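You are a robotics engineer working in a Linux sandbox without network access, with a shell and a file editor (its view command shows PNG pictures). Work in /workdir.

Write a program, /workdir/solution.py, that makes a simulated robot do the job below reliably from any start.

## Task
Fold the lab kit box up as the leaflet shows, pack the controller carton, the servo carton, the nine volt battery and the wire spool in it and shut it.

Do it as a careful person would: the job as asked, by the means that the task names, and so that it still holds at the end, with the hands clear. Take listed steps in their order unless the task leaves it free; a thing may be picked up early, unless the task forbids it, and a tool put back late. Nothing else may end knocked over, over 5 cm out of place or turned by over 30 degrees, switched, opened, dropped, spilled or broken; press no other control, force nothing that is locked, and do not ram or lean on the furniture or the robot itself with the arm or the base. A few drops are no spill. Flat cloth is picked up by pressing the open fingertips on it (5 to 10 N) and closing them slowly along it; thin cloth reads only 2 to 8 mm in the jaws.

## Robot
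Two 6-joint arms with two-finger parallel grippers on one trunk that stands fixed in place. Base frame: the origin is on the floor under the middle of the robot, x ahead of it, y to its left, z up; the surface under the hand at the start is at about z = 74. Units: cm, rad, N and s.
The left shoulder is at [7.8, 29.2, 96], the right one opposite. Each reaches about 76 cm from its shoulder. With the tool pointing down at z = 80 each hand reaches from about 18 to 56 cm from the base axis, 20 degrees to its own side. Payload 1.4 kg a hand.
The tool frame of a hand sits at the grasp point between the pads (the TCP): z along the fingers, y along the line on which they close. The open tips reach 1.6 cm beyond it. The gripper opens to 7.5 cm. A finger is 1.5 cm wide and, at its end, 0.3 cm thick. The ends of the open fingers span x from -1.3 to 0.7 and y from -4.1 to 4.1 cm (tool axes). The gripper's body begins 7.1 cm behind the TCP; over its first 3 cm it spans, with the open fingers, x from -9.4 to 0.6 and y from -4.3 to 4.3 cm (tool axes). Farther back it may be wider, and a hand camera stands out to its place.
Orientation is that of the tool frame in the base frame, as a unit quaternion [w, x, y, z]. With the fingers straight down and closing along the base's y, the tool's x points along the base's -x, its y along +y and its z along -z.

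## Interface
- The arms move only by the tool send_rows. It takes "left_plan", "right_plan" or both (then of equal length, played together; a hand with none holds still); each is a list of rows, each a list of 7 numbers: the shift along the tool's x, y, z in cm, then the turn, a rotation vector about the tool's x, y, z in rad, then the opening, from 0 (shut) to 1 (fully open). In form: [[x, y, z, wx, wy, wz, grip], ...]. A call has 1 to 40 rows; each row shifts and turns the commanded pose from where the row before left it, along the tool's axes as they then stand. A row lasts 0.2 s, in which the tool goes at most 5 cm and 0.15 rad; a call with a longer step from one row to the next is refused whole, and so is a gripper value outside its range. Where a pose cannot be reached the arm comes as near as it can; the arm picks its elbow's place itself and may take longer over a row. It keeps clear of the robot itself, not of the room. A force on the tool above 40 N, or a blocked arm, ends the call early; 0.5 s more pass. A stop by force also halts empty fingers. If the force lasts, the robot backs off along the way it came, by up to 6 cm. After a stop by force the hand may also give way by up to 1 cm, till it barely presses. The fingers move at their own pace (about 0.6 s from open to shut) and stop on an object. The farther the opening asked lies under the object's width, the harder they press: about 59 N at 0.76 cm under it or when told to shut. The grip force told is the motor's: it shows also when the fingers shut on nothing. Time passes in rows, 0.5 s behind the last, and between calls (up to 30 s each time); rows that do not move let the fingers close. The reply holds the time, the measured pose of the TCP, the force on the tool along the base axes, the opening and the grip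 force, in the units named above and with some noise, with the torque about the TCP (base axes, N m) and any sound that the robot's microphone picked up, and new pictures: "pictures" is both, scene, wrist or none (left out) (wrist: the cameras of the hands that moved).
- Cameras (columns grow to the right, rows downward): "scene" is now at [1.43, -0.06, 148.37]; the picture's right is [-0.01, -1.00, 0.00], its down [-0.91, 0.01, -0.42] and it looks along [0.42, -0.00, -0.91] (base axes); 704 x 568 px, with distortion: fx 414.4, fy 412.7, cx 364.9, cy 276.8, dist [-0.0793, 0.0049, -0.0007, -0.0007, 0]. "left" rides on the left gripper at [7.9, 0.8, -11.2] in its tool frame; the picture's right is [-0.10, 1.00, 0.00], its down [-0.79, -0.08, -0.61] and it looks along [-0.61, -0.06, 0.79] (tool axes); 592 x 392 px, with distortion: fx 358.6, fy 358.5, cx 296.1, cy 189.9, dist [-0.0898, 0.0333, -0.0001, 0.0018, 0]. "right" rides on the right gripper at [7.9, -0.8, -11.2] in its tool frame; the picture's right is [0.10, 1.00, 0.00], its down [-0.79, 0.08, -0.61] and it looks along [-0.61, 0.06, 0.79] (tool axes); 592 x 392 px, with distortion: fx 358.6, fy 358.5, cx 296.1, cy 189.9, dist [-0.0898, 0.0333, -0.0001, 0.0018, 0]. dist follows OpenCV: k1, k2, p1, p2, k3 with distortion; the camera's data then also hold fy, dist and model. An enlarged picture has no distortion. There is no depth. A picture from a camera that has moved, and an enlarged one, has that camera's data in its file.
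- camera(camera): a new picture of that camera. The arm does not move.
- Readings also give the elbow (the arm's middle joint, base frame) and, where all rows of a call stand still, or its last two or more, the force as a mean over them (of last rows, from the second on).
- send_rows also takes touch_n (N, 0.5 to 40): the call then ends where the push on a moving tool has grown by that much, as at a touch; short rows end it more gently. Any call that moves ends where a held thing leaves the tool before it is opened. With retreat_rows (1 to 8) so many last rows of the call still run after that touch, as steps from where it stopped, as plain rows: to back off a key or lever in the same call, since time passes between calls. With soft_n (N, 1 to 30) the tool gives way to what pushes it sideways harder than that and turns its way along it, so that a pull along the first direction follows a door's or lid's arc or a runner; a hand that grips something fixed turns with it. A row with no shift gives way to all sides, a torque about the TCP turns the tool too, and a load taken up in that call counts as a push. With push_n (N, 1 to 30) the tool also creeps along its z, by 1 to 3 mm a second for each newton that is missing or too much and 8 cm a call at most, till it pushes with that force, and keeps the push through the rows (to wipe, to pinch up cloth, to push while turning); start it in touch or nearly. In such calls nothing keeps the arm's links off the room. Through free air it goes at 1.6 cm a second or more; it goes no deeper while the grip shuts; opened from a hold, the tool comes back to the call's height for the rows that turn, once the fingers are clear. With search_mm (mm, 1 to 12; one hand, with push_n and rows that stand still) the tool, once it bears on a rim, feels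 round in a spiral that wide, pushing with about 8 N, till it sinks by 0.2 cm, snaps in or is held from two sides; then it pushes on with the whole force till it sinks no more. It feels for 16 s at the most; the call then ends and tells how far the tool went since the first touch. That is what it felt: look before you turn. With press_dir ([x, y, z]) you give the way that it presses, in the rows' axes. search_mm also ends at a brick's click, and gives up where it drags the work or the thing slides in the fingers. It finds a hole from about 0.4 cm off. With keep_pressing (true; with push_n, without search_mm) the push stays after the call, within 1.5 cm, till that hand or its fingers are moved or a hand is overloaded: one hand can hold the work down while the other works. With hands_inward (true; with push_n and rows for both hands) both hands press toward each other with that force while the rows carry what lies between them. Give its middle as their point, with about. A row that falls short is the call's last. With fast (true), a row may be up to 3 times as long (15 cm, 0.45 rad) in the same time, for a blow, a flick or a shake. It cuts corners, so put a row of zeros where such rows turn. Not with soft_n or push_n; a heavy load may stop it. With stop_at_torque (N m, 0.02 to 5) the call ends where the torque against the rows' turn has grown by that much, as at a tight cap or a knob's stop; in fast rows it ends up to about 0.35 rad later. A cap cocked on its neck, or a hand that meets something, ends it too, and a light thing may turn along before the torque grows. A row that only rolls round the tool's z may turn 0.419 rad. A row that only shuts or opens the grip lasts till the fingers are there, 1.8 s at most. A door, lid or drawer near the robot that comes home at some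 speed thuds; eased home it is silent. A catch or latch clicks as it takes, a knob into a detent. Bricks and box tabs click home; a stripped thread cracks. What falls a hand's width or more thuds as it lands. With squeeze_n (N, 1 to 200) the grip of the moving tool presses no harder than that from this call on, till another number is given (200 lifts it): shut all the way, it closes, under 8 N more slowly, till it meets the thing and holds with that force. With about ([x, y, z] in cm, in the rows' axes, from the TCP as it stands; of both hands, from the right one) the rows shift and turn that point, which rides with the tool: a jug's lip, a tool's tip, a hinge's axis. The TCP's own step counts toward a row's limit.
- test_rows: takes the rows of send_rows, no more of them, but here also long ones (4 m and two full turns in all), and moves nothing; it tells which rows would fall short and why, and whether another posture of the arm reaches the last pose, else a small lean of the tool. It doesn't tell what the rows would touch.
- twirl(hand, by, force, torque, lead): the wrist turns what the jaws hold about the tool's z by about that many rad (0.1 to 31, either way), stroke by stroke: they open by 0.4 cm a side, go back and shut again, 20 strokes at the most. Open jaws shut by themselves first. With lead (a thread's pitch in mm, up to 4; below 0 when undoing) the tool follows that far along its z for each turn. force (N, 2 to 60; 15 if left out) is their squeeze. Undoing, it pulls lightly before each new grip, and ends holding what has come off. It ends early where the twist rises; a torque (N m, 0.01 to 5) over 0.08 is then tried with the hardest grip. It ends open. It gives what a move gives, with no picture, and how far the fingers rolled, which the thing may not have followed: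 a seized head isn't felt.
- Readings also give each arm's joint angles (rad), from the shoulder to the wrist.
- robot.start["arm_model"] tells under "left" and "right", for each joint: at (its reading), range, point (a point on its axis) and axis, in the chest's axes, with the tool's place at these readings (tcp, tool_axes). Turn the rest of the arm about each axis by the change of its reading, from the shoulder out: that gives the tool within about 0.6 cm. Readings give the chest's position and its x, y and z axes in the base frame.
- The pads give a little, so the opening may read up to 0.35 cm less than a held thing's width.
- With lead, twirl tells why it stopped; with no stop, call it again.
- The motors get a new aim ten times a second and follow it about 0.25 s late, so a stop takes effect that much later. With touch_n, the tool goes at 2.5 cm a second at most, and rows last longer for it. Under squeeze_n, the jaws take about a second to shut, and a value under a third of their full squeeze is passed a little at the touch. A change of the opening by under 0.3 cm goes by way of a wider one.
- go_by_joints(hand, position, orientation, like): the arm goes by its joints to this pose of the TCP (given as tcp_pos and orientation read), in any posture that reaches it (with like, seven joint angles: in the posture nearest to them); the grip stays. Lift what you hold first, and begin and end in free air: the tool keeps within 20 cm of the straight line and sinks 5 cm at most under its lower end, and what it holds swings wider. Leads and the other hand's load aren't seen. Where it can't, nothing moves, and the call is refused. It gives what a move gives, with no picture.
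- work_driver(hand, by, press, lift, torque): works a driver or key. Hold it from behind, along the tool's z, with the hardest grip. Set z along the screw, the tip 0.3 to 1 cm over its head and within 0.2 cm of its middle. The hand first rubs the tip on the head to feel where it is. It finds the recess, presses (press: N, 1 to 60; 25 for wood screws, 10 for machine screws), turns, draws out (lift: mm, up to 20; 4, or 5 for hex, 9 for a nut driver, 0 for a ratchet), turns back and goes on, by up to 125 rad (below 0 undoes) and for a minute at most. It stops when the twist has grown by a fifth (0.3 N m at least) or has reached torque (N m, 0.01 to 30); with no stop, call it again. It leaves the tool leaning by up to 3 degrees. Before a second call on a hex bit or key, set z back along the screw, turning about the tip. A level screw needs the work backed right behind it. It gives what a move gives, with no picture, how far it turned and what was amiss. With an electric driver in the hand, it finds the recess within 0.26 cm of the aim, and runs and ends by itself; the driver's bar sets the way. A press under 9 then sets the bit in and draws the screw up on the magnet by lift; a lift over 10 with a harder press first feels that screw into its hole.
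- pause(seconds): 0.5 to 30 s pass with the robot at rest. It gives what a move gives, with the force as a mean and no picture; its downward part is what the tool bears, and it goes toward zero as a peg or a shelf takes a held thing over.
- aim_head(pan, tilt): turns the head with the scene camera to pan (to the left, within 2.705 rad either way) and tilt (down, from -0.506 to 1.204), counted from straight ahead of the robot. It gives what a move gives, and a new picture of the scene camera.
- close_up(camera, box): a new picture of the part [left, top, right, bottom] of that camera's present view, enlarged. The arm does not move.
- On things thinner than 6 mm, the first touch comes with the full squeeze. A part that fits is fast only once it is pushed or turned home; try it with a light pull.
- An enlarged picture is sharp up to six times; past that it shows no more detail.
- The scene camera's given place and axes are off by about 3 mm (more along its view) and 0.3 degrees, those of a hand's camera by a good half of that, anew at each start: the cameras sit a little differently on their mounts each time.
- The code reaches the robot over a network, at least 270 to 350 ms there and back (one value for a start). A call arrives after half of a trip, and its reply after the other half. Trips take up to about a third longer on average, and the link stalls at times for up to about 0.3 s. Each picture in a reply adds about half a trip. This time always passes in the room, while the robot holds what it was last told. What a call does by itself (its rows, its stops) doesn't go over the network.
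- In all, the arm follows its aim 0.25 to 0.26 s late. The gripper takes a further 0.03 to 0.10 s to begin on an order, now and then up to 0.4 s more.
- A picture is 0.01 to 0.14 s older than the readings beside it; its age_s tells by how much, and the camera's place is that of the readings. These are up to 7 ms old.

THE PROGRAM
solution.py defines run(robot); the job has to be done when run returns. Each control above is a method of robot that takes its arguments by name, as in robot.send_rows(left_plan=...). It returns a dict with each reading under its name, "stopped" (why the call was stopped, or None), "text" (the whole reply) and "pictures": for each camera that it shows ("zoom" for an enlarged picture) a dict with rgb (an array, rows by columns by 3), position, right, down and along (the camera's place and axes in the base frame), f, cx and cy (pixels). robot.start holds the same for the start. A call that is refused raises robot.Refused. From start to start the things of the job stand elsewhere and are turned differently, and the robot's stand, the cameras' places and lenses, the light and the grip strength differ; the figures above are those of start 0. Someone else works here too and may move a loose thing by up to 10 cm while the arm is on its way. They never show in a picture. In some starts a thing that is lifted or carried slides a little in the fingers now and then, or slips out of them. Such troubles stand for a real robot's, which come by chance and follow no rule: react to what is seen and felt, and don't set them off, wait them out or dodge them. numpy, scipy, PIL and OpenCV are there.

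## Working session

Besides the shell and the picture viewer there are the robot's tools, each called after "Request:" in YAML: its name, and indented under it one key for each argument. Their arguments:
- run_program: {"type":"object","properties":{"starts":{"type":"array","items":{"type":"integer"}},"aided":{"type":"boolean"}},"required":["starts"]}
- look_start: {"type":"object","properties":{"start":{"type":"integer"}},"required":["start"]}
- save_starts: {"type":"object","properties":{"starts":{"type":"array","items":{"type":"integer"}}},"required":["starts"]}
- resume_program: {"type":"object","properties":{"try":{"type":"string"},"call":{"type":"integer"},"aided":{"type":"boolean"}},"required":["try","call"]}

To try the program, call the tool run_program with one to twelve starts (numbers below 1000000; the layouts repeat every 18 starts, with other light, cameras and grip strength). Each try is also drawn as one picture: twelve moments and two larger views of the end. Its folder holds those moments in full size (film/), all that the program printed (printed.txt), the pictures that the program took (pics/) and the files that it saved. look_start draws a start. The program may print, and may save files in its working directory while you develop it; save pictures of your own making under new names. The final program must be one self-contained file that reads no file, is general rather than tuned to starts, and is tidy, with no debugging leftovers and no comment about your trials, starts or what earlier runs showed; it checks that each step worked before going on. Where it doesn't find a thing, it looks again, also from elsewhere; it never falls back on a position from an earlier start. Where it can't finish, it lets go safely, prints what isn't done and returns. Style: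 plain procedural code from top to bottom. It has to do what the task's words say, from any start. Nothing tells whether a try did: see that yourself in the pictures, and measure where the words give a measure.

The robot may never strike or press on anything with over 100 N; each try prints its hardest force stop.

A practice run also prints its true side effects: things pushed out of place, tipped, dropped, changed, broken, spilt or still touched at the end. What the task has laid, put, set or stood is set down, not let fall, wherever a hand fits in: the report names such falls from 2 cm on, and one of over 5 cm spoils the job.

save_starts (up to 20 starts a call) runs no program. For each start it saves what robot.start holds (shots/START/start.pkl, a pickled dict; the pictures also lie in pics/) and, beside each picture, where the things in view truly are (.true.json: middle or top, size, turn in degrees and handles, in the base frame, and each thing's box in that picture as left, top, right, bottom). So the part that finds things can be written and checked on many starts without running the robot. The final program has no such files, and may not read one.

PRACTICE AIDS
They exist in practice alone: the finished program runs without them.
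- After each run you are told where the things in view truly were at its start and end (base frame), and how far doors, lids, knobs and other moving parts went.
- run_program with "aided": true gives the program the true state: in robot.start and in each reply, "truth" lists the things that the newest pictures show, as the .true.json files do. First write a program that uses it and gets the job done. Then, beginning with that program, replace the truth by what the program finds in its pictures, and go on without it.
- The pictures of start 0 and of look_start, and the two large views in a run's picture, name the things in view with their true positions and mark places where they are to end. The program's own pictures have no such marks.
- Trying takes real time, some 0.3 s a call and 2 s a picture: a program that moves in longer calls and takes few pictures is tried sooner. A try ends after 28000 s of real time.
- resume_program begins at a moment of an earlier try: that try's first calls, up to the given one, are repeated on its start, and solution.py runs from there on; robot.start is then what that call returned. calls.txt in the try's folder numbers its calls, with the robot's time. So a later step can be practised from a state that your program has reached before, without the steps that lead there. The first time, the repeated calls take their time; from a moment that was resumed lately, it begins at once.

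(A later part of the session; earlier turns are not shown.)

```bash
cd /workdir/dev; cat st4.py; echo ------; cat /tmp/r.py; echo ------; cat /tmp/r2.py; echo -----; cat mk.sh; cat dry.py; cat res.sh
```

```text
Z=np.array([0,0,1.])
def lean(d,t): return rot(np.cross(Z,np.array(d,float)/np.linalg.norm(d)),np.radians(t))
def hold_down(o,p,R,F=20):
    move(**{o:[W(np.add(p,(0,0,8)),R,g=0,j=True,v=4)]+press(o,p,R,F)})
def let_up(o,p,R,z=9): return [W(p,R),W(np.add(p,(0,0,z)),R)]
def az(a): return frame([0,0,-1],[*cs(a),0])
def away(h): return A((30,36*SIDE[h],90),lean((0,SIDE[h],0),10)@az(180),v=4.5,j=True,g=0)
def drag(h,p,R,poses,g=.4):
    p=np.array(p,float)
    move(**{h:[W(p+6*Z,R,g=g,j=True,v=4),W(p,R,v=1.2),W(p,R,g=0)]},hold=4,tag='take')
    for c,yaw in poses:
        S['box']=(np.array([*c,74.]),rz(yaw));move(**{h:W(p+.1*Z,R,v=1.2)},hold=2,tag='drag')
    move(**{h:[W(p,R,g=g)]*4+[W(p+6*Z,R)]},tag='drop');rebox()
def ear(h,s,e,flip,a0,a1,wait=15):
    c=np.array([9.65*s,7.31*e,0]);tag='lr'[s>0]+'fb'[e>0]+'e';M=lambda a:ry(1*s)@rz(s*e*a)
    R=az(90*e*flip);a2=min(88,a1-20)
    def P(a,g,dz=0,v=1): return W(c+M(a)@(0,4*e,4)+dz*Z,M(a)@R,g=g,v=v)
    move(**{h:[dict(P(a0,.5,4,4),j=True),P(a0,.5,v=1.5),P(a0,.25),P(a0,.25),P(a0,0)]},hold=3)
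    move(**{h:[P(a,0) for a in np.linspace(a0,a1,int((a1-a0)/14)+2)[1:]]},hold=wait,tag=tag)
    move(**{h:[P(a,0) for a in np.linspace(a1,a2,6)[1:]]+[P(a2,.35)]*3+[P(a2,.35,4,2)]},tag=tag+' rel')
class Edge:
    def __init__(s,c,d,L,R0): s.c=np.array(c,float);s.d=np.array(d,float);s.L=L;s.R0=R0
    def P(s,r,z,t,Fr=0,Fz=0,v=.5,up=0,g=.45):
        o=(.6*np.sign(np.round(-s.R0[2,0],2)),3.75*g*np.sign(s.R0[:,1]@s.d),1.6-up)
        return W(s.c+r*s.d+z*Z,lean(s.d,t)@s.R0,o,-Fr*s.d+Fz*Z,g=g,v=v)
    def arc(s,a,r,t,Fr,Ft,v=.4,**k):
        x,n=cs(a);return s.P(r*x+.14*n,r*n+.14-.14*x,t,Fr*x+Ft*n,-Fr*n+Ft*x,v,**k)
def crack(h,E,Fr,M,o,hp,HR,tag,t=5):
    L=E.L;Ft=M/L;P=lambda *a,**k:E.P(*a,**k,g=.9);arc=lambda *a:E.arc(*a,g=.9)
    move(**{h:[dict(P(L+1.1,7,t,v=4),j=True),P(L+1.1,1,t,v=2),P(L+1.1,0,t,0,-3,.35),P(L,0,t,.7*Fr,-3,.4),P(L,0,t,Fr,-3)]},tag=tag+' in')
    move(**{h:[arc(2,L,t,Fr,.25*Ft,.3),arc(10,L,t,Fr,.7*Ft,.35),arc(22,L,t+2,Fr,Ft),arc(35,L,t+5,Fr,Ft),arc(48,L,t+9,.9*Fr,.9*Ft)],o:[W(hp,HR,F=.4*Fr*E.d-22*Z)]},hold=10,tag=tag+' lift')
def fold(h,E,Fr,M,o,hp,HR,over,Fo,tag,wait=25):
    P,arc,L=E.P,E.arc,E.L;Ft=.7*M/(L-1.2)
    crack(h,E,Fr,M,o,hp,HR,tag)
    move(**{h:[arc(33,L,14,1,0,.8,g=.9),arc(28,L+1.5,18,0,0,.8,g=.9)]+[arc(28,L+1.5,20,0,0,g=g) for g in (.8,.7,.6,.5,.45)]+[arc(27,L+.9,25,0,0,.8,up=1.2)],o:W(hp,HR,F=-12*Z)},tag=tag+' out')
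    move(**{h:[arc(30,L,25,2,1,up=1.2),arc(45,L,25,2,.7*Ft,.5,up=1.2),arc(65,L,25,1,.8*Ft,.6,up=1.2),arc(80,L-1.2,25,0,Ft,.6)]},tag=tag+' up')
    move(**{h:[arc(a,L-1.2,t,0,Ft,.7) for a,t in ((100,25),(120,20),(135,15)) if a<over]+[arc(over,L-1.2,15,0,Fo or Ft,.7)]},hold=wait,tag=tag+' over')
    move(**{h:[arc(a,L-1.2,t,0,0,1.2) for a,t in ((125,15),(100,20),(70,20)) if a<over]+[P(2,8,20,v=2)]},tag=tag+' rel')
HR=lean((.3,1,0),28)@az(10);hp=np.array((0,3,.28))
def front(h,o,R0):
    E=Edge((0,-7.65,0),(0,-1,0),11.15,R0);L=E.L;P,arc=E.P,E.arc
    crack(h,E,6.5,28,o,hp,HR,'front')
    move(**{h:[arc(33,L,14,0,0,1,g=.9),arc(30,L+1.5,18,0,0,1,g=.9),P(L+1.5,8,25,v=2,g=.9),P(L+2.5,8,25,g=0,v=.7),P(L+2.5,1.5,45,g=0,v=2)],o:W(hp,HR,F=-12*Z)},tag='out')
    if ang('fw')[0]<12: return
    move(**{h:[arc(12,L-1.5,45,0,0,1.2,g=0),arc(30,L-1.8,45,0,2,.7,g=0),arc(47,L-2,45,0,2.5,.7,g=0),arc(65,L-2.5,35,0,2.5,.7,g=0),arc(80,L-3,35,0,2.5,.7,g=0)]},tag='80')
    def P(v,z,t,F=(0,0),g=0,sp=.6): return W((0,v,z),lean((0,-1,0),t)@R0,(0,3.75*g*np.sign(R0[1,1]),1.6),(0,*F),g=g,v=sp)
    def a2(a,t,F,r=4.4,gap=None):
        x,n=cs(a);v=-7.65+.67*a/180+r*n+.15*x;z=5.45+r*x+.15*n
        return P(v,z,t,F,min(.85,(v+7.9)/cs(t)[0]/7.5 if gap is None else gap/7.5))
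    move(**{h:[P(-9,7.9,35,(2,0),g) for g in (0,.1,.2,.3,.4,.5,.6,.7,.8)]},tag='open')
    move(**{h:[a2(0,35,(2,0),3.6,gap=6),a2(10,35,(4,-.5),4.1,gap=6),a2(45,35,(4.5,-4),gap=6),a2(70,30,(2.5,-5),gap=6),a2(90,25,(1,-5.5))]},tag='r90')
    move(**{h:[a2(100,20,(1,-5.5)),a2(110,15,(1,-5.5)),a2(120,10,(1.5,-5.5)),a2(130,5,(2,-5))]},tag='r130')
    move(**{h:[a2(140,0,(2,-5)),a2(150,0,(2,-4)),a2(160,0,(2,-3))]},tag='r160')
    move(**{h:[a2(170,0,(2,-2)),a2(180,0,(2,-2)),P(-6.85,1.5,0,(1,-2),.11)]},hold=3,tag='pinch');mark('pinch')
    move(**{h:[P(-6.85,1.5,0,g=.11)]+[P(-6,1.5,0,g=.35)]*3+[P(-6,8,0,g=.35,sp=2)]},tag='free');return ang('fw')[0]>80
def seat(h,u):
    R=az(55)
    move(**{h:[W((u,-7.2,8),R,g=0,j=True),W((u,-7.2,6.3),R),W((u,-7.2,5.6),R,F=(0,0,-4),v=.4)]},tag='seat')
    for F in (10,15): r=move(**{h:W((u,-7.2,5.6),R,F=(0,0,-F))},hold=2,tag='F%d'%F)
    move(**{h:[W((u,-7.2,5.6),R),W((u,-7.2,9),R)]},tag='off')
def ears():
    Rh=lean((.3,1,0),22)@az(20);ph=np.array((0,10.5,.28));hold_down('right',ph,Rh,15)
    ear('left',-1,-1,1,-42,142);ear('left',1,-1,1,-42,55,8);ear('left',1,-1,-1,20,142)
    move(right=let_up('right',ph,Rh));rebox()
    HL=lean((.3,-1,0),22)@az(-20);hl=np.array((0,-11,.28));move(right=away('right'),left=W(hl+9*Z,HL,g=0,j=True));hold_down('left',hl,HL,15)
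    ear('right',-1,1,1,-42,142);ear('right',1,1,1,-42,55,8);ear('right',1,1,-1,20,142)
    move(left=let_up('left',hl,HL));rebox();mark('ears')
HL=lean((0,-1,0),30)@az(0);hl=np.array((0,-.8,.28))
def onlid(b,l,p): return (0,7.65,.14)+rx(b)@((0,5.32,0)+rx(l)@np.subtract(p,(0,12.97,0)))
def prelift():
    E=Edge((0,12.97,0),(0,1,0),18.95,az(0));L=E.L;P=lambda *a,**k:E.P(*a,**k,g=.45);arc=lambda *a:E.arc(*a,g=.45)
    move(right=[dict(P(L+1.1,7,5,v=4),j=True),P(L+1.1,1,5,v=2),P(L+1.1,0,5,0,-3,.35),P(L,0,5,4.5,-3,.4),P(L,0,5,6,-3)],tag='lid in')
    move(right=[arc(1,L,4,7,.3,.3),arc(8,L,0,7,.6,.5),arc(18,L+.1,-7,7,1,.7),arc(33,L+.3,-18,7,1.5,.7)],hold=20,tag='lid lift')
    move(right=[arc(22,L+.2,-10,4,.5,1.2),arc(13,L+.1,-3,1,0,1.2),arc(12,L+2,0,0,0,1),P(L+5,6,15,v=2),P(L+4,1,50,v=2)],tag='lid out')
    if not DRY and ang('l')[0]<3: raise SystemExit
    def Q(b,l,g,t=None,T=0,N=0,r=29.2,v=1.2):
        t=90-b-l if t is None else t
        return W(onlid(b,l,(0,r,-.14)),lean(E.d,t)@E.R0,(0,3.75*g*np.sign(E.R0[1,1]),1.6),rx(b+.75*l)@(0,T,N),g,v)
    move(right=[P(L-.5,.6,50,v=.8),Q(4,5,.45,52,N=.3),Q(9,14,.45,54,N=.7),Q(14,22,.45,N=1)]+[Q(14,22,g,N=1) for g in (.35,.25,.15,.05,0)],left=W((0,-7.3,3.5),rx(-5)@az(0),F=(0,-2,-14)),hold=3,tag='lid pinch')
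    move(right=[Q(20,20,0,T=5,N=1.2),Q(34,17,0,T=7,N=1),Q(50,15,0,T=7,N=.9),Q(66,14,0,T=6,N=.9)],hold=22,tag='lid up');snap('up',(0,15,3),90)
    move(right=[Q(52,13,0,T=2,N=.4),Q(39,12,0)]+[Q(38,11,.3)]*3+[Q(38,11,.3,r=34,v=2)],left=W((0,-7.3,3.5),az(0),F=(0,0,-10)),tag='lid free');snap('free',(0,15,3),90)
def wing(s,a0,a1,wait,t=10):
    b,l=ang('bw','l') if not DRY else (38,11);tag='lr'[s>0]+'lw'
    def P(a,g,back=0,v=1,r=2.9):
        d=rx(b+l)@(s*cs(a)[0],0,cs(a)[1]);return W(onlid(b,l,(9.19*s,22.8+back,0))+r*d,frame(rx(b+l)@(0,-1,0),-d)@ry(t),g=g,v=v)
    g=.6+a0/100;r=3.2-a0/50
    move(right=[dict(P(a0,g,5.5,4,r),j=True),P(a0,g,v=1.5,r=r),P(a0,.5),P(a0,.3),P(a0,.2),P(a0,0)],hold=3,tag=tag+' in')
    move(right=[P(a,0) for a in np.linspace(a0,a1,int((a1-a0)/14)+2)[1:]],hold=wait,tag=tag)
    move(right=[P(a,0) for a in np.linspace(a1,92,6)[1:]]+[P(92,.35)]*3+[P(92,.35,5.5,2)],tag=tag+' rel')
def flap():
    b,l=ang('bw','l') if not DRY else (38,11)
    def P(b,l,a,g,back=0,v=1.2,T=0,N=0):
        d=rx(b+l+a)@(0,1,0);return W(onlid(b,l,(.5,27.29,0))+(1.5+back)*d,frame(-d,(1,0,0))@ry(-28),F=rx(b+.75*l)@(0,T,N),g=g,v=v)
    move(right=[dict(P(b,l,0,.7,5,4),j=True),P(b,l,0,.7),P(b,l,0,.3),P(b,l,0,.3),P(b,l,0,0)],hold=3,tag='lf in')
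    move(right=[P(b,l,25,0),P(36,10,55,0),P(28,8,85,0),P(21,6,107,0),P(17,5,124,0)],hold=25,tag='lf')
    move(right=[P(*x,0) for x in ((22,7,106),(27,8,88),(31,9,73))]+[P(31,9,73,.4)]*3+[P(31,9,73,.4,5,2)],tag='lf rel')
def lidwork():
    p=np.array((0,-7.3,3.5));R=az(0)
    move(left=[W(p+6*Z,R,g=.4,j=True,v=4),W(p,R,v=1.2),W(p,R,g=0)],hold=4,tag='take');move(left=W(p,R,F=(0,2,-14)))
    def to(x,y,yaw):
        move(left=W(p,R));S['box']=(np.array([x,y,74.]),rz(yaw));move(left=[W(p+.1*Z,R,v=1.2),W(p,R,F=(0,0,-10))],hold=2,tag='drag');rebox()
    prelift();mark('pre');to(42,10,-200)
    wing(-1,0,157,25);move(right=W((0,36,24),az(0),j=True,v=4));to(44,10,-190);wing(1,32,157,25,0);move(right=W((3,36,24),az(0),j=True,v=4));to(39,7,-182)
    mark('wings');snap('wings',(0,15,3),90);flap();snap('flap',(0,15,3),90);move(right=W((3,33,24),az(0),j=True,v=4));to(39,4,-186);move(left=[W(p,R)]+[W(p,R,g=.4)]*3+[W(p+7*Z,R)]);rebox();mark('lid')
def servo(h,most=3):
    w=S[h+'w'];p,R=rd(S['r'],h);e=w['p']-p-R@w['o']
    if DRY: e=e*0
    return dict(w,F=w['F']+np.clip(2*e,-most,most))
def close():
    R0=az(0);V=np.array((0,1,0));b,l=25,6
    def U(b,l,r,t,N=0,T=0,back=0,v=1.2):
        return W(onlid(b,l,(0,12.97+r,-.3-back)),lean(V,t)@R0,TIP,rx(b+l)@(0,T,N),0,v)
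    def C(v,z,t=55,F=(0,0),sp=2): return W((0,v,z),lean(-V,t)@R0,(0,.75*np.sign(R0[1,1]),1.6),(0,*F),.2,sp)
    move(left=[dict(C(-7.4,9),j=True),C(-7.4,6.6),C(-7.4,5.6,55,(0,-3),.35),C(-7.4,5.6,55,(0,-10)),C(-7.4,5.6,55,(2,-12))],tag='hold')
    move(right=[dict(U(b,l,22,20,back=0,v=3),j=True),U(b,l,18,58,back=2.5,v=2.5),U(b,l,13,60,back=.9,v=1.5)],tag='around')
    move(right=[U(40,8,12.5,58,1),U(60,10,12,58,1.2),U(88,12,11,58,1.4)],tag='88')
    move(right=[U(90,24,10.5,55,2.5),U(90,40,10,50,3.3),U(90,61,9.5,42,3.3,v=.8)],hold=3,tag='61');snap('61',(0,0,5),70)
    move(left=[C(-7.3,5.8),C(-6.7,6.1,40,sp=.4),C(-6.55,5.5,25,(1,0),sp=.4),C(-6.55,4.9,12,(2,0),sp=.4)],hold=3,tag='horn');snap('horn',(0,0,5),70)
    move(right=[U(90,69,9.5,38,4,v=.4),U(90,77,9.5,35,4.5,v=.4)],left=[C(-6.55,4.9,15,(2,0)),C(-6.5,5.1,27,(2,0))],hold=3,tag='77');snap('77',(0,0,5),70)
    move(left=[C(-7.2,6.3,35,sp=.5),C(-9.5,8.5,40,sp=1),away('left')],tag='out');snap('out',(0,0,5),70)
    move(right=[U(90,90,10,30,7,v=.3)],hold=3,tag='90');snap('90',(0,0,5),70)
    move(right=[U(90,90,10,30,15)],hold=10,tag='15N')
    move(right=[U(90,90,10,30),U(90,90,7,30,back=9)],hold=10,tag='rel');snap('rel',(0,0,5),70)
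    move(right=[away('right')],hold=30);snap('shut',(0,0,5),70);mark('shut')
def pack(h,name,to,w):
    t=S['T'].get(name) or dict(centre=dict(cc=[34.1,37.4],sc=[45.9,29.2],nvb=[28,-43.2],ws=[38.3,-43.1])[name],yaw=dict(cc=147,sc=92,nvb=0,ws=180)[name])
    p=np.array([*t['centre'][:2],74.3]);R=max((az(t['yaw']+k) for k in (0,180)),key=lambda R:ik(h,p,R)[1]);to=np.array([*to,.6]);g=(w+.9)/7.5
    H=18 if h=='right' else 9;via=[W((2,17,18),lean((.6,1,0),18)@az(0),j=True,v=3)]*(h=='right');move(**{h:[A(p+H*Z,R,g=1,j=True,v=4),A(p+3*Z,R,v=3),A(p,R,v=1.5)]});move(**{h:[A(p,R,g=0)]},hold=4,tag='grip '+name,squeeze_n=25)
    move(**{h:[A(p+H*Z,R),*via,W(to+9*Z,az(0),j=True,v=3),W(to+2*Z,az(0),v=1.5),W(to,az(0),v=.6)]},tag='put');move(**{h:[W(to,az(0),g=g)]*4+[W(to+9*Z,az(0))]+via},squeeze_n=200)
------
def run(robot):
    robot=init(robot);truth(robot.start);rebox()
    anchor();seat('left',0)
    HL=lean((.3,-1,0),43)@az(-20);hl=np.array((1.5,-7.4,5.6));hold_down('left',hl,HL,13)
    ear('right',-1,1,1,80,158);ear('right',1,1,-1,80,158);move(left=let_up('left',hl,HL,4),right=W((0,25,14),az(0),j=True,v=4));rebox();mark('ears2')
    lidwork();move(right=A((30,-36,92),az(180),j=True,v=4))
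    pack('left','cc',(4.2,-2.4),5.2);pack('left','sc',(-3.6,-3.1),3.8);move(left=away('left'))
    pack('right','nvb',(3.9,3.8),2.6);pack('right','ws',(-3.4,2.6),4.8);move(right=W((0,24,22),lean((0,1,0),15)@az(0),j=True));snap('packed',(0,5,3),80);rebox()
    close()
------
def run(robot):
    robot=init(robot);truth(robot.start,'start');rebox();S['leftg']=0;S['rightg']=.76
    anchor();rebox()
    if min(ang('llw','rlw','lf'))<50: return
    close()
-----
#!/bin/bash
# mk.sh exp.py [run mark]
cd /workdir/dev; cat kin.py lib2.py $1 > ../solution.py
if [ -n "$2" ]; then python3 -c "
import glob,pickle
b=open(glob.glob('/workdir/runs/$2*/mark_$3.pkl')[0],'rb').read();print('STATE=',repr(b))
import sys;print('call',pickle.loads(b)['calls'],file=sys.stderr)" >> ../solution.py; fi; python3 -m py_compile ../solution.py; date
import sys,pickle,os
os.chdir('/tmp');g={'__name__':'x'};exec(open('/workdir/solution.py').read(),g);g['DRY']=True
class R:
    Refused=Exception
    start=pickle.load(open('/workdir/shots/17/start.pkl','rb'))
import json
R.start['truth']=[]
T=json.load(open('/workdir/shots/17/pics/000_scene.true.json'));T=T if isinstance(T,list) else T['things']
R.start['truth']=T if 'STATE' not in g else [t for t in T if 'lab kit' not in t['name']]
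g['run'](R());print(open('/tmp/log.txt').read(),'time',g['S']['r']['time_s'])
#!/bin/bash
# usage: res.sh cols width
cd /workdir/runs; cd $(ls | tail -1); cat log.txt; python3 /workdir/dev/mont.py ${1:-4} ${2:-440} p??_*.png; date
```

```bash
cd /workdir/dev; cat st2.py; echo ------; cat pl.py; echo ------; cat s1.py; echo -----; cat vis0.py; echo -----; cat cal0.py; echo; echo -----; sed -n '/^def run/,$p' e17.py; cat mont.py
```

```text
Z=np.array([0,0,1.])
def lean(d,t):
    "turn that leans the hand's body by t degrees toward the level direction d"
    return rot(np.cross(Z,np.array(d,float)/np.linalg.norm(d)),np.radians(t))
def hold_down(o,p,R,F=20):
    move(**{o:[W(np.add(p,(0,0,8)),R,g=0)]+press(o,p,R,F)})
def let_up(o,p,R,z=9):
    return [W(p,R),W(np.add(p,(0,0,z)),R)]
def fold_flat(h,c,d,L,R0,o,hp,HR,over,k=1.,Fo=3.5,wait=30,tag=''):
    c=np.array(c,float);d=np.array(d,float);off=(.6*np.sign(np.round(-R0[2,0],2)),.25*np.sign(-R0[:,1]@d),1.6)
    def P(r,z,t,Fr=0,Fz=0,v=.5): return W(c+r*d+z*Z,lean(d,t)@R0,off,k*(-Fr*d+Fz*Z),g=0,v=v)
    def arc(a,r,t,Fr,Ft,v=.4):
        x,n=cs(a);return P(r*x-.14*n,r*n+.14-.14*x,t,Fr*x+Ft*n,-Fr*n+Ft*x,v)
    move(**{h:[P(L+1.2,7,5,v=3),P(L+1.2,1.2,5,v=2),P(L+1.2,0,5,0,-2,.35),P(L,0,5,6,-3,.4)]},tag=tag+' in')
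    move(**{h:[arc(0,L,5,13,-2),arc(3,L,5,13,1.5,.3),arc(15,L,5,13,4.5,.3),arc(26,L,5,13,5,.3),arc(40,L,5,12,5,.3)],o:[W(hp,HR,F=5*k*d-22*Z)]},hold=3,tag=tag+' lift')
    move(**{h:[arc(28,L+.3,5,0,0,1),P(L+1.3,1.2,10,v=1),P(L+1.1,.1,10,0,-1)],o:W(hp,HR,F=3*k*d-20*Z)},tag=tag+' out')
    move(**{h:[P(L-.2,.1,10,3,0,.5),arc(8,L-.3,15,7,2.5),arc(22,L-.4,25,7,4),P(L*.52,L*.47,25,6,0),arc(80,L-1.1,25,0,3.5,.6)]},tag=tag+' up')
    move(**{h:[arc(a,L-1.1,t,0,3.5,.7) for a,t in ((100,25),(120,20),(135,15)) if a<over]+[arc(over,L-1.1,10,0,Fo,.7)],o:W(hp,HR,F=-12*Z)},hold=wait,tag=tag+' over')
    move(**{h:[arc(a,L-1.1,t,0,0,1.2) for a,t in ((125,15),(100,20),(70,20)) if a<over]+[P(2,8,20,v=2)]},tag=tag+' rel')

def az(a): return frame([0,0,-1],[*cs(a),0])
def away(h): return A((30,36*SIDE[h],90),lean((0,SIDE[h],0),10)@az(180),v=4.5,j=True,g=0)
def shift(h,name,to):
    t=S['T'][name];p=np.array([*t['centre'][:2],74.25]);to=np.array([*to,74.25])
    R=max((az(t['yaw']+k) for k in (0,180)),key=lambda R:ik(h,p,R)[1])
    move(**{h:[A(p+8*Z,R,g=1,j=True,v=4),A(p,R,v=1.5)]});move(**{h:[A(p,R,g=0)]},hold=4,tag='grip '+name,squeeze_n=25)
    move(**{h:[A(p+3*Z,R),A(to+3*Z,az(180)),A(to,az(180),v=1)]});move(**{h:[A(to,az(180),g=1)]*4+[A(to+8*Z,az(180))]},squeeze_n=200)
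def drag(h,p,R,poses):
    p=np.array(p,float);out=np.array([np.sign(p[0])*.3,0,0])
    move(**{h:[W(p+out+6*Z,R,g=.4,j=True,v=4),W(p+out,R,v=1.2),W(p,R,g=0)]},hold=4,tag='take')
    for c,yaw in poses:
        S['box']=(np.array([*c,74.]),rz(yaw));move(**{h:W(p+.1*Z,R,v=1.2)},hold=2,tag='drag')
    move(**{h:[W(p,R,g=.35)]*4+[W(p+6*Z,R)]},tag='drop');rebox()
def ear(h,s,e,flip,skew,tilt,over=135,wait=20):
    c=np.array([9.65*s,7.31*e,0]);tag='lr'[s>0]+'fb'[e>0]+'e';M=lambda a:ry(3*s)@rz(s*e*a)
    R=lean((0,-e,0),tilt)@az(90*e*flip)
    def P(a,b,g,dz=0,v=1): return W(c+M(a)@(0,3.5*e,2.4)+dz*Z,M(b)@R,g=g,v=v)
    move(**{h:[dict(P(-3,skew,.45,6,4),j=True),P(-3,skew,.45,v=1.5),P(skew/2,skew,.2),P(skew/2,skew,.2),P(skew,skew,0)]},hold=3,tag=tag+' in')
    move(**{h:[P(a,a,0) for a in range(45,over+1,15)]},hold=wait,tag=tag)
    move(**{h:[P(a,a,0) for a in range(over-15,89,-15)]+[P(85,85,.3)]*3+[P(85,85,.3,6,2)]},tag=tag+' rel')
def front(h,R0,steps):
    def P(v,z,t,F=(0,0),g=0,sp=.8): return W((0,v,z),lean((0,-1,0),t)@R0,(0,(3.75*g+.2*(g==0))*np.sign(R0[1,1]),1.6),(0,*F),g=g,v=sp)
    def arc(c,a,r,t,Fr,Ft,sp=.6): x,n=cs(a);return P(c-r*x-.14*n,r*n+.14-.14*x,t,(Fr*x+Ft*n,-Fr*n+Ft*x),0,sp)
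    c=-7.65;L=11.15
    if 0 in steps:
        move(**{h:[dict(P(-20,7,5,sp=4),j=True),P(-20,1.2,5,sp=2),P(-20,0,5,(0,-2),sp=.35),P(-18.8,0,5,(5,-2.5),sp=.4)]},tag='in')
        move(**{h:[arc(c,0,L,5,7,-2),arc(c,3,L,5,7,.7,.3),arc(c,10,L,5,7,2,.4),arc(c,16,L-.1,25,6,2,.4),arc(c,20,L-.2,50,5,2,.4)]},tag='lean')
        move(**{h:[arc(c,30,L-1.2,50,3,2.5,.4),arc(c,47,L-1.8,45,0,2.5)]},hold=15,tag='45');tipzoom(h,TIP,'45',70)
        if ang('fw')[0]<15: return
        move(**{h:[arc(c,15,L-1.8,45,0,0,1.2),P(-20,2,30,sp=1.5),P(-20,2,0)]},tag='rel');mark('set')
    def edge(e,w,t,F,d,k=1.3):
        x,n=cs(e);c,m=cs(w);a,b=cs(min(e,100-t));return P(-7.65-5.32*c-5.8*x+k*cs(max(e,100-t))[0]-.15*n,.14+5.32*m+5.8*n-k*cs(max(e,100-t))[1]-.15*x*(e>100),t,np.multiply(F,cs(-d)),sp=.4)
    c=-12.9;L=4.5
    if 1 in steps:
        move(**{h:[P(-20,3,0),edge(28,18,0,0,0),edge(30,16,0,7,15),edge(42,14,0,9,20)]},tag='e40')
        move(**{h:[edge(60,14,-5,8,22)]},tag='e60')
        move(**{h:[edge(80,14,-12,6,24),edge(100,14,-20,5.5,28)]},tag='e100')
        move(**{h:[edge(120,14,-20,5.5,38)]},tag='e120');snap('e120',(0,-8,0),60)
        if sum(ang('wt','iw'))<50: return
        move(**{h:[edge(140,12,-10,6,55)]},tag='e140')
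        move(**{h:[edge(155,8,0,6,68),edge(168,4,5,6,80)]},hold=25,tag='e168');snap('e168',(0,-8,0),60)
        move(**{h:[edge(e,15,10,0,0) for e in (150,125,100)]+[P(-16,5,25,sp=2)]},tag='trel');mark('top')
    c=-7.65;L=5.75
    if 2 in steps:
        move(**{h:[P(-15,1,25,sp=2),P(-15,.15,35,(0,-1),sp=.35),P(-13,.15,35,(3,0),sp=.4)]},tag='w in')
        move(**{h:[arc(c,10,L-.8,40,4,3,.4),arc(c,25,L-1.2,45,3,4.5,.4)]},tag='w25')
        move(**{h:[arc(c,45,L-1.4,45,2,4.5,.4)]},tag='w45');snap('w45',(0,-8,0),60)
        if ang('fw')[0]<25: return
        move(**{h:[arc(c,65,L-1.5,40,1,5,.4),arc(c,86,L-1.7,25,0,5,.4)]},hold=25,tag='w86');snap('w86',(0,-8,0),60)
        move(**{h:[arc(c,50,4,40,0,0),P(-13,4,40,sp=1.5),P(-14,9,35,sp=2)]},tag='wrel');mark('wall')
    def a2(w,a,t,F,r=4.3,gap=None):
        a=a+w-90;x,n=cs(a);c,k=cs(w);v=-7.65-5.32*c+.67*a/180+r*n+.15*x;z=.14+5.32*k+r*x+.15*n
        return P(v,z,t,F,min(.9,(v+7.8+3.5*c)/cs(t)[0]/7.5 if gap is None else gap/7.5))
    if 3 in steps:
        move(**{h:[P(-9,11,30,g=.75,sp=2)]*3+[a2(55,100,30,(0,0),gap=5.6)]},tag='over')
        move(**{h:[a2(65,112,25,(1,-1),gap=5.2),a2(80,115,15,(3,-2),gap=4.8)]},tag='r115');snap('r115',(0,-5,0),60)
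        move(**{h:[a2(82,125,8,(3,-3)),a2(84,135,0,(3,-3))]},tag='r135');snap('r135',(0,-5,0),60)
        if sum(ang('wt','iw'))<120: return
        move(**{h:[a2(85,145,0,(3,-3)),a2(86,155,0,(3,-3)),a2(87,165,0,(3,-3))]},tag='r165');snap('r165',(0,-5,0),60)
        move(**{h:[a2(89,172,0,(3,-2)),a2(90,180,0,(3,-2)),P(-7.1,1.2,0,(3,-2),.07)]},hold=8,tag='home');snap('home',(0,-5,0),60)
        move(**{h:[P(-6,1.4,0,g=.35)]*3+[P(-6,8,0,g=.35,sp=2)]},tag='free');return True
HR=lean((.3,1,0),28)@az(10);hp=np.array((0,3,.28));WR=lean((.4,1,0),28)@az(0);WP=np.array((1.2,-10,.28))
def front2(h,R0):
    def P(v,z,t,F=(0,0),g=0,sp=.8): return W((0,v,z),lean((0,-1,0),t)@R0,(0,(3.75*g+.2*(g==0))*np.sign(R0[1,1]),1.6),(0,*F),g=g,v=sp)
    def arc(a,r,t,Fr,Ft,sp=.6): x,n=cs(a);return P(-7.65-r*x-.14*n,r*n+.14-.14*x,t,(Fr*x+Ft*n,-Fr*n+Ft*x),0,sp)
    L=11.15
    move(**{h:[dict(P(-20,7,5,sp=4),j=True),P(-20,1.2,5,sp=2),P(-20,0,5,(0,-2),sp=.35),P(-18.8,0,5,(5,-2.5),sp=.4)]},tag='in')
    move(**{h:[arc(0,L,5,7,-2),arc(3,L,5,7,.7,.3),arc(10,L,5,7,2,.4),arc(16,L-.1,25,6,2,.4),arc(20,L-.2,50,5,2,.4)]},tag='lean')
    move(**{h:[arc(30,L-1.2,50,3,2.5,.4),arc(47,L-1.8,45,0,2.5),arc(65,L-2.5,35,0,2.5),arc(80,L-3,35,0,2.5)]},tag='80');mark('f80')
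    return ang('fw')[0]>50
def roll(h,R0):
    def P(v,z,t,F=(0,0),g=0,sp=.6): return W((0,v,z),lean((0,-1,0),t)@R0,(0,3.75*g*np.sign(R0[1,1]),1.6),(0,*F),g=g,v=sp)
    def a2(a,t,F,r=4.4,gap=None):
        x,n=cs(a);v=-7.65+.67*a/180+r*n+.15*x;z=5.45+r*x+.15*n
        return P(v,z,t,F,min(.85,(v+7.9)/cs(t)[0]/7.5 if gap is None else gap/7.5))
    move(**{h:[P(-9,7.9,35,(2,0),g) for g in (0,.1,.2,.3,.4,.5,.6,.7,.8)]},tag='open')
    move(**{h:[a2(0,35,(2,0),3.6,gap=6),a2(10,35,(4,-.5),4.1,gap=6),a2(45,35,(4.5,-4),gap=6)]},tag='r45')
    move(**{h:[a2(70,30,(2.5,-5),gap=6),a2(90,25,(1,-5.5))]},tag='r90');snap('r90',(0,-5,0),60)
    move(**{h:[a2(100,20,(1,-5.5)),a2(110,15,(1,-5.5))]},tag='r110')
    move(**{h:[a2(120,10,(1.5,-5.5)),a2(130,5,(2,-5))]},tag='r130');snap('r130',(0,-5,0),60)
    if sum(ang('wt','iw'))<110: return
    move(**{h:[a2(140,0,(2,-5)),a2(150,0,(2,-4)),a2(160,0,(2,-3))]},tag='r160');snap('r160',(0,-5,0),60)
    move(**{h:[a2(170,0,(2,-2)),a2(180,0,(2,-2)),P(-7.1,1.2,0,(2,-2),.07)]},hold=8,tag='home');snap('home',(0,-5,0),60)
    move(**{h:[P(-6,1.4,0,g=.35)]*3+[P(-6,8,0,g=.35,sp=2)]},tag='free');return True
------
def ease(h,w):
    "how far inside the arm's limits a waypoint lies (1 = enough), and the arm's spheres"
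    q,m=qof(h,w)
    if m<0: return m*10,None
    qc=q+(jac(h,q,w['p']).T@w['F'])*(1/KP+FLEX);P,R,_=fk(h,qc);b=balls(h,q);bc=balls(h,qc)
    strain=(15-np.linalg.norm(P[-1]+R@w['o']-w['p']))/2
    return min(m/.12,(qc-LIM[:,0]).min()/.12,(LIM[:,1]-qc).min()/.12,ik(h,P[-1],R)[1]/.12,plate(b)/1.5,strain,(b[2:,2]-b[2:,3]).min()-76),np.stack([b,bc])
def off_tray(b):
    b=b[0];p=(b[:,:3]-S['box'][0])@S['box'][1]
    return (np.linalg.norm(np.maximum(np.abs(p)-(9.8,8.5,5.6),0),axis=1)-b[:,3]).min()
def plan_fold(c,d,L,shifts,spots,Fr,tray,hands=SIDE):
    d=np.array(d,float);e=np.cross(Z,d);found=[]
    for h in hands:
        for flip in (1,-1):
            for t in (0,12,-12,22,-22):
                for k in shifts:
                    E=Edge(c+k*e,d,L,lean(e,t)@frame(-Z,flip*e));s=2;bs=[]
                    for w in (E.arc(155,L-1.2,15,0,4),E.arc(30,L+.9,25,0,0,up=1.2),E.arc(22,L,7,Fr,4,g=.9),E.P(L,0,5,Fr,-3,g=.9),E.P(L+1.1,0,5,g=.9),E.arc(80,L-1.2,25,0,4)):
                        m,b=ease(h,w);s=min(s,m)
                        if s<0: break
                        bs.append(b)
                        if tray: s=min(s,off_tray(b)/.7)
                    if s>=0: found.append((s-abs(t)/60-abs(k)/20,h,E,np.concatenate(bs,1),(flip,t,k)))
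    best=(-9,)
    for s,h,E,bs,info in sorted(found,key=lambda f:-f[0])[:6]:
        if s<best[0]: break
        o='left' if h=='right' else 'right'
        for p in spots:
            p=np.array(p,float)+info[2]*e;home=iB((6,30*SIDE[o],0))-p;a0=np.degrees(np.arctan2(home[1],home[0]))
            for da in (0,-40,40):
                for t in (12,24,35):
                    for ca in (-75,0,75):
                        R=lean((*cs(a0+da),0),t)@az(a0+ca);m,b=ease(o,W(p,R,F=.4*Fr*d-22*Z))
                        if min(s,m)<=best[0] or b is None: continue
                        m=min(s,m,apart(b[0],bs[0])/2,(apart(b[1],bs[1])-5)/2,off_tray(b)/.7 if tray else 9)
                        if m>best[0]: best=(m,h,E,o,p,R,info+(da,t,ca))
    return best
------
import sys
exec(open('kin.py').read());exec(open('lib2.py').read().replace("open('log.txt','w')","sys.stdout"));exec(open('st3.py').read());exec(open('pl.py').read())
import multiprocessing as mp
def f(a):
    x,y,yaw=a;S['box']=(np.array([x,y,74.]),rz(yaw));out=[]
    for s in (1,-1): out.append(plan_fold((9.19*s,21.8,0),(s,0,0),4.55,(0,),[(-4.5*s,21,.28),(-4.5*s,17,.28),(-4.5*s,25,.28)],8,True))
    out.append(plan_fold((0,27.29,0),(0,1,0),4.63,(0,),[(0,15.5,.28),(4,17,.28),(-4,17,.28)],10,True))
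    return a,[(round(b[0],1),b[1][0]) if b[0]>0 else None for b in out]
G=[(x,y,yaw) for yaw in (-105,-120,-135,-150,-165,-180,-195,-210) for x in (33,36,40,44,48) for y in (-2,6,13,20)]
t=time.time()
for a,r in mp.Pool(2).map(f,G):
    if sum(v is not None for v in r)>=2: print(a,*[('%.1f%s'%v if v else '-') for v in r])
print(time.time()-t)
-----
import numpy as np,cv2,pickle,glob,sys
from kin import *
from scipy.ndimage import map_coordinates as mc
np.set_printoptions(precision=2,suppress=True,linewidth=200)
def proj(p,P):
    d=np.asarray(P,float)-p['position'];z=d@p['along'];x=d@p['right']/z;y=d@p['down']/z
    if 'dist' in p:
        k1,k2,p1,p2,k3=p['dist'];r2=np.minimum(x*x+y*y,2);k=1+k1*r2+k2*r2*r2
        x,y=x*k+2*p1*x*y+p2*(r2+2*x*x),y*k+p1*(r2+2*y*y)+2*p2*x*y
    return np.where((z>1)[...,None],np.stack([p['f']*x+p['cx'],p.get('fy',p['f'])*y+p['cy']],-1),-1e4)
CH=[[(0,-18.8),(3.55,-18.8)],[(3.75,-19.13),(6.95,-19.13)],[(7.15,-18.8),(9.1,-18.8),(9.36,-14)],[(10.2,-13.38),(13.85,-13.38),(14.8,-11.5),(14.8,-7.6)],[(14.97,-7.3),(14.97,7.3)],[(14.8,7.6),(14.8,11.5),(13.85,13.38),(12,13.38)],[(11.85,15.3),(12.9,16.9),(13.74,18.55),(13.74,25),(9.6,26.64)],[(8.62,27.6),(7.59,31.92),(0,31.92)]]
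def outline(step=.5):
    P=[];N=[]
    for c in CH:
        for a,b in zip(c,c[1:]):
            a,b=np.array(a,float),np.array(b,float);L=np.linalg.norm(b-a);n=max(1,int(L/step));t=(b-a)/L
            for f in (np.arange(n)+.5)/n:
                for s in (1,-1):
                    p=a+f*(b-a);P.append([s*p[0],p[1],.28]);N.append([s*t[1],-t[0],0])
    return np.array(P),np.array(N)
OP,ON=outline()
def cardness(rgb):
    f=cv2.GaussianBlur(rgb.astype(np.float32),(0,0),.7)+2;c=np.log(f[...,0]/f[...,2]);g=f.mean(2)
    dark=cv2.morphologyEx((g<80).astype(np.uint8),cv2.MORPH_OPEN,np.ones((5,5)));dark=cv2.dilate(dark,np.ones((5,5)))>0
    v=c[~dark];lo,hi=np.percentile(v,[10,70])
    for _ in range(8): t=(lo+hi)/2;lo,hi=np.median(v[v<t]),np.median(v[v>=t])
    C=np.clip((c-lo)/(hi-lo),0,1);gc=np.median(g[(C>.8)&~dark]);C*=np.clip((g/gc-.4)/.35,0,1)
    return C,dark
def sample(I,uv,c=0): return mc(I,[uv[...,1],uv[...,0]],order=1,cval=c)
def fit(pic,o,R,free=range(6),prior=(1,1,1,.07,.07,.07),show=None):
    "rigid correction (about the camera) of the model"
    C,dark=cardness(pic['rgb']);bad=dark.astype(np.float32);c0=np.array(pic['position']);pic={k:np.array(v) for k,v in pic.items() if k in('position','right','down','along','f','fy','cx','cy','dist')}
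    P=o+OP@R.T;N=ON@R.T
    def T(x,P): return c0+x[:3]+(P-c0)@Rot.from_rotvec(x[3:]).as_matrix().T
    a,b=proj(pic,P-.7*N),proj(pic,P+.7*N);Cb=np.where(dark,0,C-.5)
    best=max(((sample(Cb,a+(i,j)).sum()-sample(Cb,b+(i,j)).sum(),i,j) for i in range(-48,49,4) for j in range(-48,49,4)))
    x=np.r_[0,0,0,(best[1]*pic['down']-best[2]*pic['right'])/pic['f']]
    for rad in (16,12,8,6,4,3,3):
        uv=proj(pic,T(x,P));t=proj(pic,T(x,P+.05*np.cross(R[:,2],N)))-uv;n=np.c_[t[:,1],-t[:,0]];n/=np.linalg.norm(n,axis=1)[:,None]+1e-9
        n*=np.sign(((proj(pic,T(x,P+.05*N))-uv)*n).sum(1))[:,None]
        s=np.arange(-rad-2,rad+2.1,.5);Q=uv[:,None]+s[:,None]*n[:,None];V=sample(C,Q);M=sample(bad,Q,1)>.1
        G=np.where(M[:,:-8]|M[:,8:],0,V[:,:-8]-V[:,8:]);k=G.argmax(1);ok=G.max(1)>.55
        d=s[k]+np.array([np.trapezoid((v[i:i+9]-v[i+8])/max(.1,v[i]-v[i+8]),dx=.5) for v,i in zip(V,k)])
        J=np.stack([((proj(pic,T(x+1e-4*e,P))-uv)*n).sum(1)/1e-4 for e in np.eye(6)],1)[ok];d=d[ok];dx=np.zeros(6)
        for it in range(6):
            w=1/(1+((d-J@dx)/(rad/4))**2);H=(J.T*w)@J/4+np.diag(1/np.array(prior)**2);dx=np.linalg.solve(H,(J.T*w)@d/4-x/np.array(prior)**2)
        x=x+dx
    if show:
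        im=cv2.resize(pic_rgb[0],None,fx=2,fy=2)
        for u,k in zip(proj(pic,T(x,P)),ok): cv2.circle(im,(int(2*u[0]+.5),int(2*u[1]+.5)),1,(0,255,0) if k else (255,0,0),-1)
        cv2.imwrite(show,im[...,::-1])
    return x,H,ok.sum(),np.median(abs(d-J@dx))
pic_rgb=[None]
if __name__=='__main__':
  for run in sys.argv[1:]:
    out=[]
    for f in sorted(glob.glob('../runs/%s/p??_[lr]*.pkl'%run)):
        pic=pickle.load(open(f,'rb'));h=f.split('_')[-1][:-4];b=[t for t in pic['reply']['truth'] if t['name']=='lab kit box'][0];pic_rgb[0]=pic['rgb']
        x,H,n,res=fit(pic,np.array([*b['centre'][:2],74.]),rot((0,0,1),np.radians(b['yaw'])),show='/tmp/f%s.png'%f.split('/')[-1][1:3])
        r=pic['last'];c0=np.array(pic['position']);Q=Rot.from_rotvec(x[3:]).as_matrix();p=np.array(r[h+'_tcp_pos'])
        tp=c0+Q.T@(p-c0-x[:3]);q=np.delete(r[h+'_joint angles'],2);R=Rot.from_quat(r[h+'_orientation'],scalar_first=True).as_matrix()
        sd=np.sqrt(np.diag(np.linalg.inv(H)))
        print(h[0],q,'dp',tp-p,'dw(tool)',np.degrees(-R.T@x[3:]),n,'%.2f'%res,'sd %.2f'%np.linalg.norm(sd[:3]))
        out.append((h,q,p,R,c0,x,H))
    pickle.dump(out,open('/tmp/cal_%s.pkl'%run,'wb'))
-----
from vis0 import *
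for run in ('015_start17','015_start1'):
  out=pickle.load(open('/tmp/cal_%s.pkl'%run,'rb'))
  for h in SIDE:
    O=[o for o in out if o[0]==h];rows=[];ql=None
    for _,q,p,R,c0,x,H in O:
        P,_,A=fk(h,q);piv=P[[0,1,2,3,4,4]]
        Jq=np.r_[np.cross(A,c0-piv).T,A.T]       # camera twist per joint offset
        sg=np.zeros(6) if ql is None else np.sign(q-ql);ql=q
        grav=sum(m*np.cross(A,c-piv)[:,2]*(np.arange(6)<=k) for m,c,k in((1.5,(P[1]+P[2])/2,1),(1,(P[2]+P[3])/2,2),(.4,P[3],3),(.4,P[4],4),(.7,P[4]+R@[0,0,6],5)))*-.098
        rows.append((Jq,np.kron(np.eye(2),R),Jq*sg,Jq*grav,np.r_[np.eye(3),np.zeros((3,3))],-x,H,p-c0))
    for name,use,sd in(('off',[0],[.03]),('off+cam',[0,1],[.03,[.15]*3+[.003]*3]),('+back',[0,1,2],[.03,[.15]*3+[.003]*3,.005]),('+grav+T',[0,1,2,3,4],[.03,[.15]*3+[.003]*3,.005,.003,.1])):
        X=[np.hstack([r[k] for k in use]) for r in rows];pr=np.concatenate([np.ones(rows[0][k].shape[1])*s for k,s in zip(use,sd)])
        Hs=[np.linalg.inv(np.linalg.inv(r[6])/16+np.diag([.03]*3+[.001]*3)**2) for r in rows]
        b=np.linalg.solve(sum(x.T@H@x for x,H in zip(X,Hs))+np.diag(pr**-2.),sum(x.T@H@r[5] for x,H,r in zip(X,Hs,rows)))
        E=np.array([r[5]-x@b for x,r in zip(X,rows)]);dp=np.array([e[:3]+np.cross(e[3:],r[7]) for e,r in zip(E,rows)])
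        print(run,h[0],name,'rms',dp.std(0),np.degrees(E[:,3:]).std(0),'off',np.degrees(b[:6]))
        if name=='+grav+T':print('     cam',b[6:9],np.degrees(b[9:12]),'back',np.degrees(b[12:18]),'grav',b[18:24]*1e3,b[24:])

-----
def run(robot):
    robot=init(robot);truth(robot.start)
    for s,h,o in ((1,'right','left'),(-1,'left','right')):
        Rh=lean((-s,0,0),22)@D;ph=np.array((-3.5*s,0,.28));d=np.array([s,0,0])
        move(**{o:W(ph+9*Z,Rh,g=0),h:W((13*s,0,9),D,g=0)});hold_down(o,ph,Rh,12)
        def arc(a,t,F,b=0): x,n=cs(a);X,N=cs(a+b);return W((9.65+4.2*x+.14*n)*d+(.14+4.2*n-.14*x)*Z,lean(d,t)@D,(0,.25*s,1.6),F*(-N*d+X*Z),v=.7)
        move(**{h:[arc(70,20,0),arc(100,25,2),arc(120,20,3),arc(137,10,4)]},tag='137')
        for F,a in ((9,142),(14,146),(19,149)): move(**{h:arc(a,10,F,10)},hold=4 if F<19 else 35,tag='F%d'%F)
        move(**{h:[arc(135,10,0),arc(100,20,0),arc(70,20,0),W((12*s,0,9),D)]},tag='rel')
        move(**{o:let_up(o,ph,Rh)});rebox()
    S['T'].setdefault('nvb',dict(centre=[34.3,-15.4],yaw=24));S['T'].setdefault('ws',dict(centre=[43.7,-24.8],yaw=0))
    shift('right','nvb',(28,-43));shift('right','ws',(38,-43));move(right=away('right'))
    drag('left',(-9.65,-3,2.6),rx(15)@D,[((38,4),-135),((37,4),-180)]);mark('turned')
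    Rh=lean((.3,1,0),22)@az(20);ph=np.array((0,10.5,.28));hold_down('right',ph,Rh,15)
    ear('left',-1,-1,1,0,0,150);ear('left',1,-1,-1,20,0,150)
    move(right=let_up('right',ph,Rh));rebox()
    HL=lean((.3,-1,0),22)@az(-20);hl=np.array((0,-11,.28));move(right=away('right'),left=W(hl+9*Z,HL,g=0,j=True));hold_down('left',hl,HL,15)
    ear('right',-1,1,1,0,0,150);ear('right',1,1,-1,20,0,150)
    move(left=let_up('left',hl,HL));rebox();snap('ears',half=75);mark('ears')
    move(left=away('left'),right=W(hp+9*Z,HR,g=0,j=True));hold_down('right',hp,HR,23)
    if not front2('left',az(0)) or not roll('left',az(0)): return
    move(right=let_up('right',hp,HR));rebox();move(right=away('right'),left=away('left'));snap('front',half=75);mark('front')
import sys
from PIL import Image,ImageDraw
import os
def mont(files,out,cols=3,w=None):
    ims=[Image.open(f).convert('RGB') for f in files]
    if w: ims=[i.resize((w,int(i.height*w/i.width)),Image.LANCZOS) for i in ims]
    W=max(i.width for i in ims);H=max(i.height for i in ims)
    M=Image.new('RGB',(W*min(cols,len(ims)),H*((len(ims)+cols-1)//cols)))
    for k,i in enumerate(ims):
        ImageDraw.Draw(i).text((3,2),os.path.basename(files[k])[:-4],fill=(255,255,0))
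        M.paste(i,(k%cols*W,k//cols*H))
    M.save(out)
if __name__=='__main__': mont(sys.argv[3:],'/tmp/a.png',int(sys.argv[1]),int(sys.argv[2]))
```

```bash
cd /workdir; grep -n close_up runs/059_start17/calls.txt | tail -12; tail -40 runs/059_start17/log.txt | cut -c1-220; ls runs/059_start17
```

```text
164:164 553.0 s close_up
181:181 624.4 s close_up
186:186 645.1 s close_up
210:210 730.8 s close_up
213:213 741.9 s close_up
215:215 747.4 s close_up
217:217 752.1 s close_up
220:220 757.7 s close_up
222:222 761.3 s close_up
224:224 764.8 s close_up
227:227 770.8 s close_up
229:229 776.3 s close_up
rlw r (6.6,20.0,8.6) e(0.1,-0.1,-0.2) F(5,4,2) g0.2 | (43.6,9.8,74.2) 169  rlw 147.4 l 3.4 lf -20.3 bw 26.3
rlw rel r (9.2,23.7,13.3) e(0.1,-0.1,0.2) F(-0,-2,-2) g2.6 | (43.7,9.7,74.2) 169  rlw 86.6 lf -0.6 l 5.2
drag l (-0.3,-7.3,3.3) e(-0.3,-0.0,-0.2) F(-5,1,13) g0.9 | (39.1,7.0,74.1) 178  
MARK wings 180
  [3 wings] t=624  
lf in r (0.5,25.7,10.7) e(-0.0,-0.1,-0.1) F(-1,2,1) g0.2 |  
lf r (0.3,24.6,8.3) e(-0.2,-0.2,0.4) F(1,3,2) g0.2 |  lf 122.8 l 7.9 bw 14.7
lf rel r (0.6,20.7,18.2) e(0.1,0.1,0.1) F(3,5,-2) g3.0 |  lf 71.5
  [4 flap] t=645  
drag l (0.0,-7.5,3.3) e(0.0,-0.2,-0.2) F(4,-2,11) g0.9 | (38.9,4.2,74.1) 174  bw 26.1
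MARK lid 190
grip cc l (8.2,-32.7,0.1) e(-0.0,-0.0,-0.2) F(-0,0,1) g5.1 | (38.9,4.1,74.1) 174  
put l (4.3,-2.1,0.6) e(0.1,0.3,0.0) F(-0,0,2) g5.1 |  
grip sc l (-4.4,-25.7,-0.1) e(-0.1,0.0,-0.4) F(0,-0,1) g3.7 | (38.9,4.2,74.1) 174  
put l (-3.6,-2.8,0.6) e(0.0,0.3,-0.0) F(-2,1,0) g3.7 |  
grip nvb r (6.1,48.2,-0.0) e(0.2,0.1,-0.3) F(-1,0,0) g2.6 |  
put r (4.1,3.7,0.6) e(0.2,-0.1,-0.0) F(-0,0,1) g2.6 |  
grip ws r (-4.1,47.2,0.1) e(0.3,0.2,-0.2) F(-0,1,2) g4.7 |  
put r (-3.2,2.4,0.6) e(0.2,-0.2,0.0) F(4,5,2) g4.7 |  
  [5 packed] t=730  bw 24.9 lbe 83.6
hold l (0.1,-7.5,5.0) e(0.1,-0.1,-0.6) F(0,-2,18) g1.4 |  
around r (2.1,23.3,7.7) e(0.1,0.1,-0.1) F(-2,3,-2) g6.5 |  
  [6 around] t=742  
88 r (2.1,6.1,15.5) e(0.1,-0.2,0.1) F(3,2,1) g6.5 |  l 19.0 bw 83.2 rbe 89.2
  [7 88] t=747  
50 l (0.1,-7.4,5.0) e(0.1,0.0,-0.6) F(0,-4,18) g1.4 r (1.9,3.3,10.7) e(-0.1,-0.2,1.6) F(2,6,7) g6.5 |  l 37.6 bw 90.6 rbe 92.3 lbe 92.4
  [8 50] t=752  
off l (-1.7,-11.0,9.5) e(0.3,0.0,-0.5) F(-0,0,-2) g0.0 |  
62 r (1.9,2.2,9.7) e(-0.1,-0.7,1.5) F(3,4,6) g6.5 | (39.0,4.7,74.1) 174  l 47.5
  [9 62] t=757  
MARK 62 220
tuck l (-2.0,-4.9,8.5) e(0.0,0.5,-0.1) F(-0,-1,2) g0.0 | (39.0,4.8,74.1) 174  
  [10 tuck] t=761  
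80 l (-1.9,-5.8,6.4) e(0.1,0.5,0.1) F(4,1,0) g0.0 r (1.8,1.5,8.8) e(-0.2,-0.8,2.2) F(2,4,12) g6.5 |  l 57.0 lf 70.1
  [11 80] t=764  
90 r (1.9,2.0,5.7) e(-0.1,-0.2,0.1) F(-1,-1,10) g6.6 | (38.8,4.5,74.1) 174  l 85.2 rlw 87.9
  [12 90] t=770  
rel r (2.2,3.2,11.5) e(0.2,0.1,-0.1) F(2,1,-2) g6.5 | (38.8,4.6,74.1) 174  l 56.0 bw 76.0 rlw 86.6 rbe 88.7 lf 57.8 lbe 89.1
  [13 rel] t=776  
MARK rel 229
calls.txt
film
film.png
log.txt
mark_62.pkl
mark_ears2.pkl
mark_lid.pkl
mark_pre.pkl
mark_rel.pkl
mark_wings.pkl
p01_up.pkl
p01_up.png
p02_free.pkl
p02_free.png
p03_wings.pkl
p03_wings.png
p04_flap.pkl
p04_flap.png
p05_packed.pkl
p05_packed.png
p06_around.pkl
p06_around.png
p07_88.pkl
p07_88.png
p08_50.pkl
p08_50.png
p09_62.pkl
p09_62.png
p10_tuck.pkl
p10_tuck.png
p11_80.pkl
p11_80.png
p12_90.pkl
p12_90.png
p13_rel.pkl
p13_rel.png
pics
printed.txt
solution.py
```

```bash
cd /workdir/dev; sed -i 's/U(90,40,10,50,3.3),U(90,61,9.5,42,3.3,v=.8)/U(90,40,10,53,3.3),U(90,61,9.5,52,3.3,v=.8)/; s/U(90,69,9.5,38,4,v=.4),U(90,77,9.5,35,4.5,v=.4)/U(90,69,9.5,50,4,v=.4),U(90,77,9.5,48,4.5,v=.4)/; s/U(90,90,10,30,7,v=.3)/U(90,90,10,35,7,v=.3)/' st4.py; cat st4.py /tmp/r2.py > e26.py; ./mk.sh e26.py 059 lid; python3 dry.py | awk '!s[$1 $2 $3 $4]++' | head -20; cd ../runs/059_start17; python3 /workdir/dev/mont.py 4 440 p05*.png p06*.png p07*.png p08*.png p09*.png p10*.png p11*.png p13*.png
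```

```text
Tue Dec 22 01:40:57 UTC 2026
NEAR horn 4.6 (3)
NEAR 77 4.8 (1)
NEAR out 5.5 (0)
MARK shut 190
 time 47.70000000000001call 190
```

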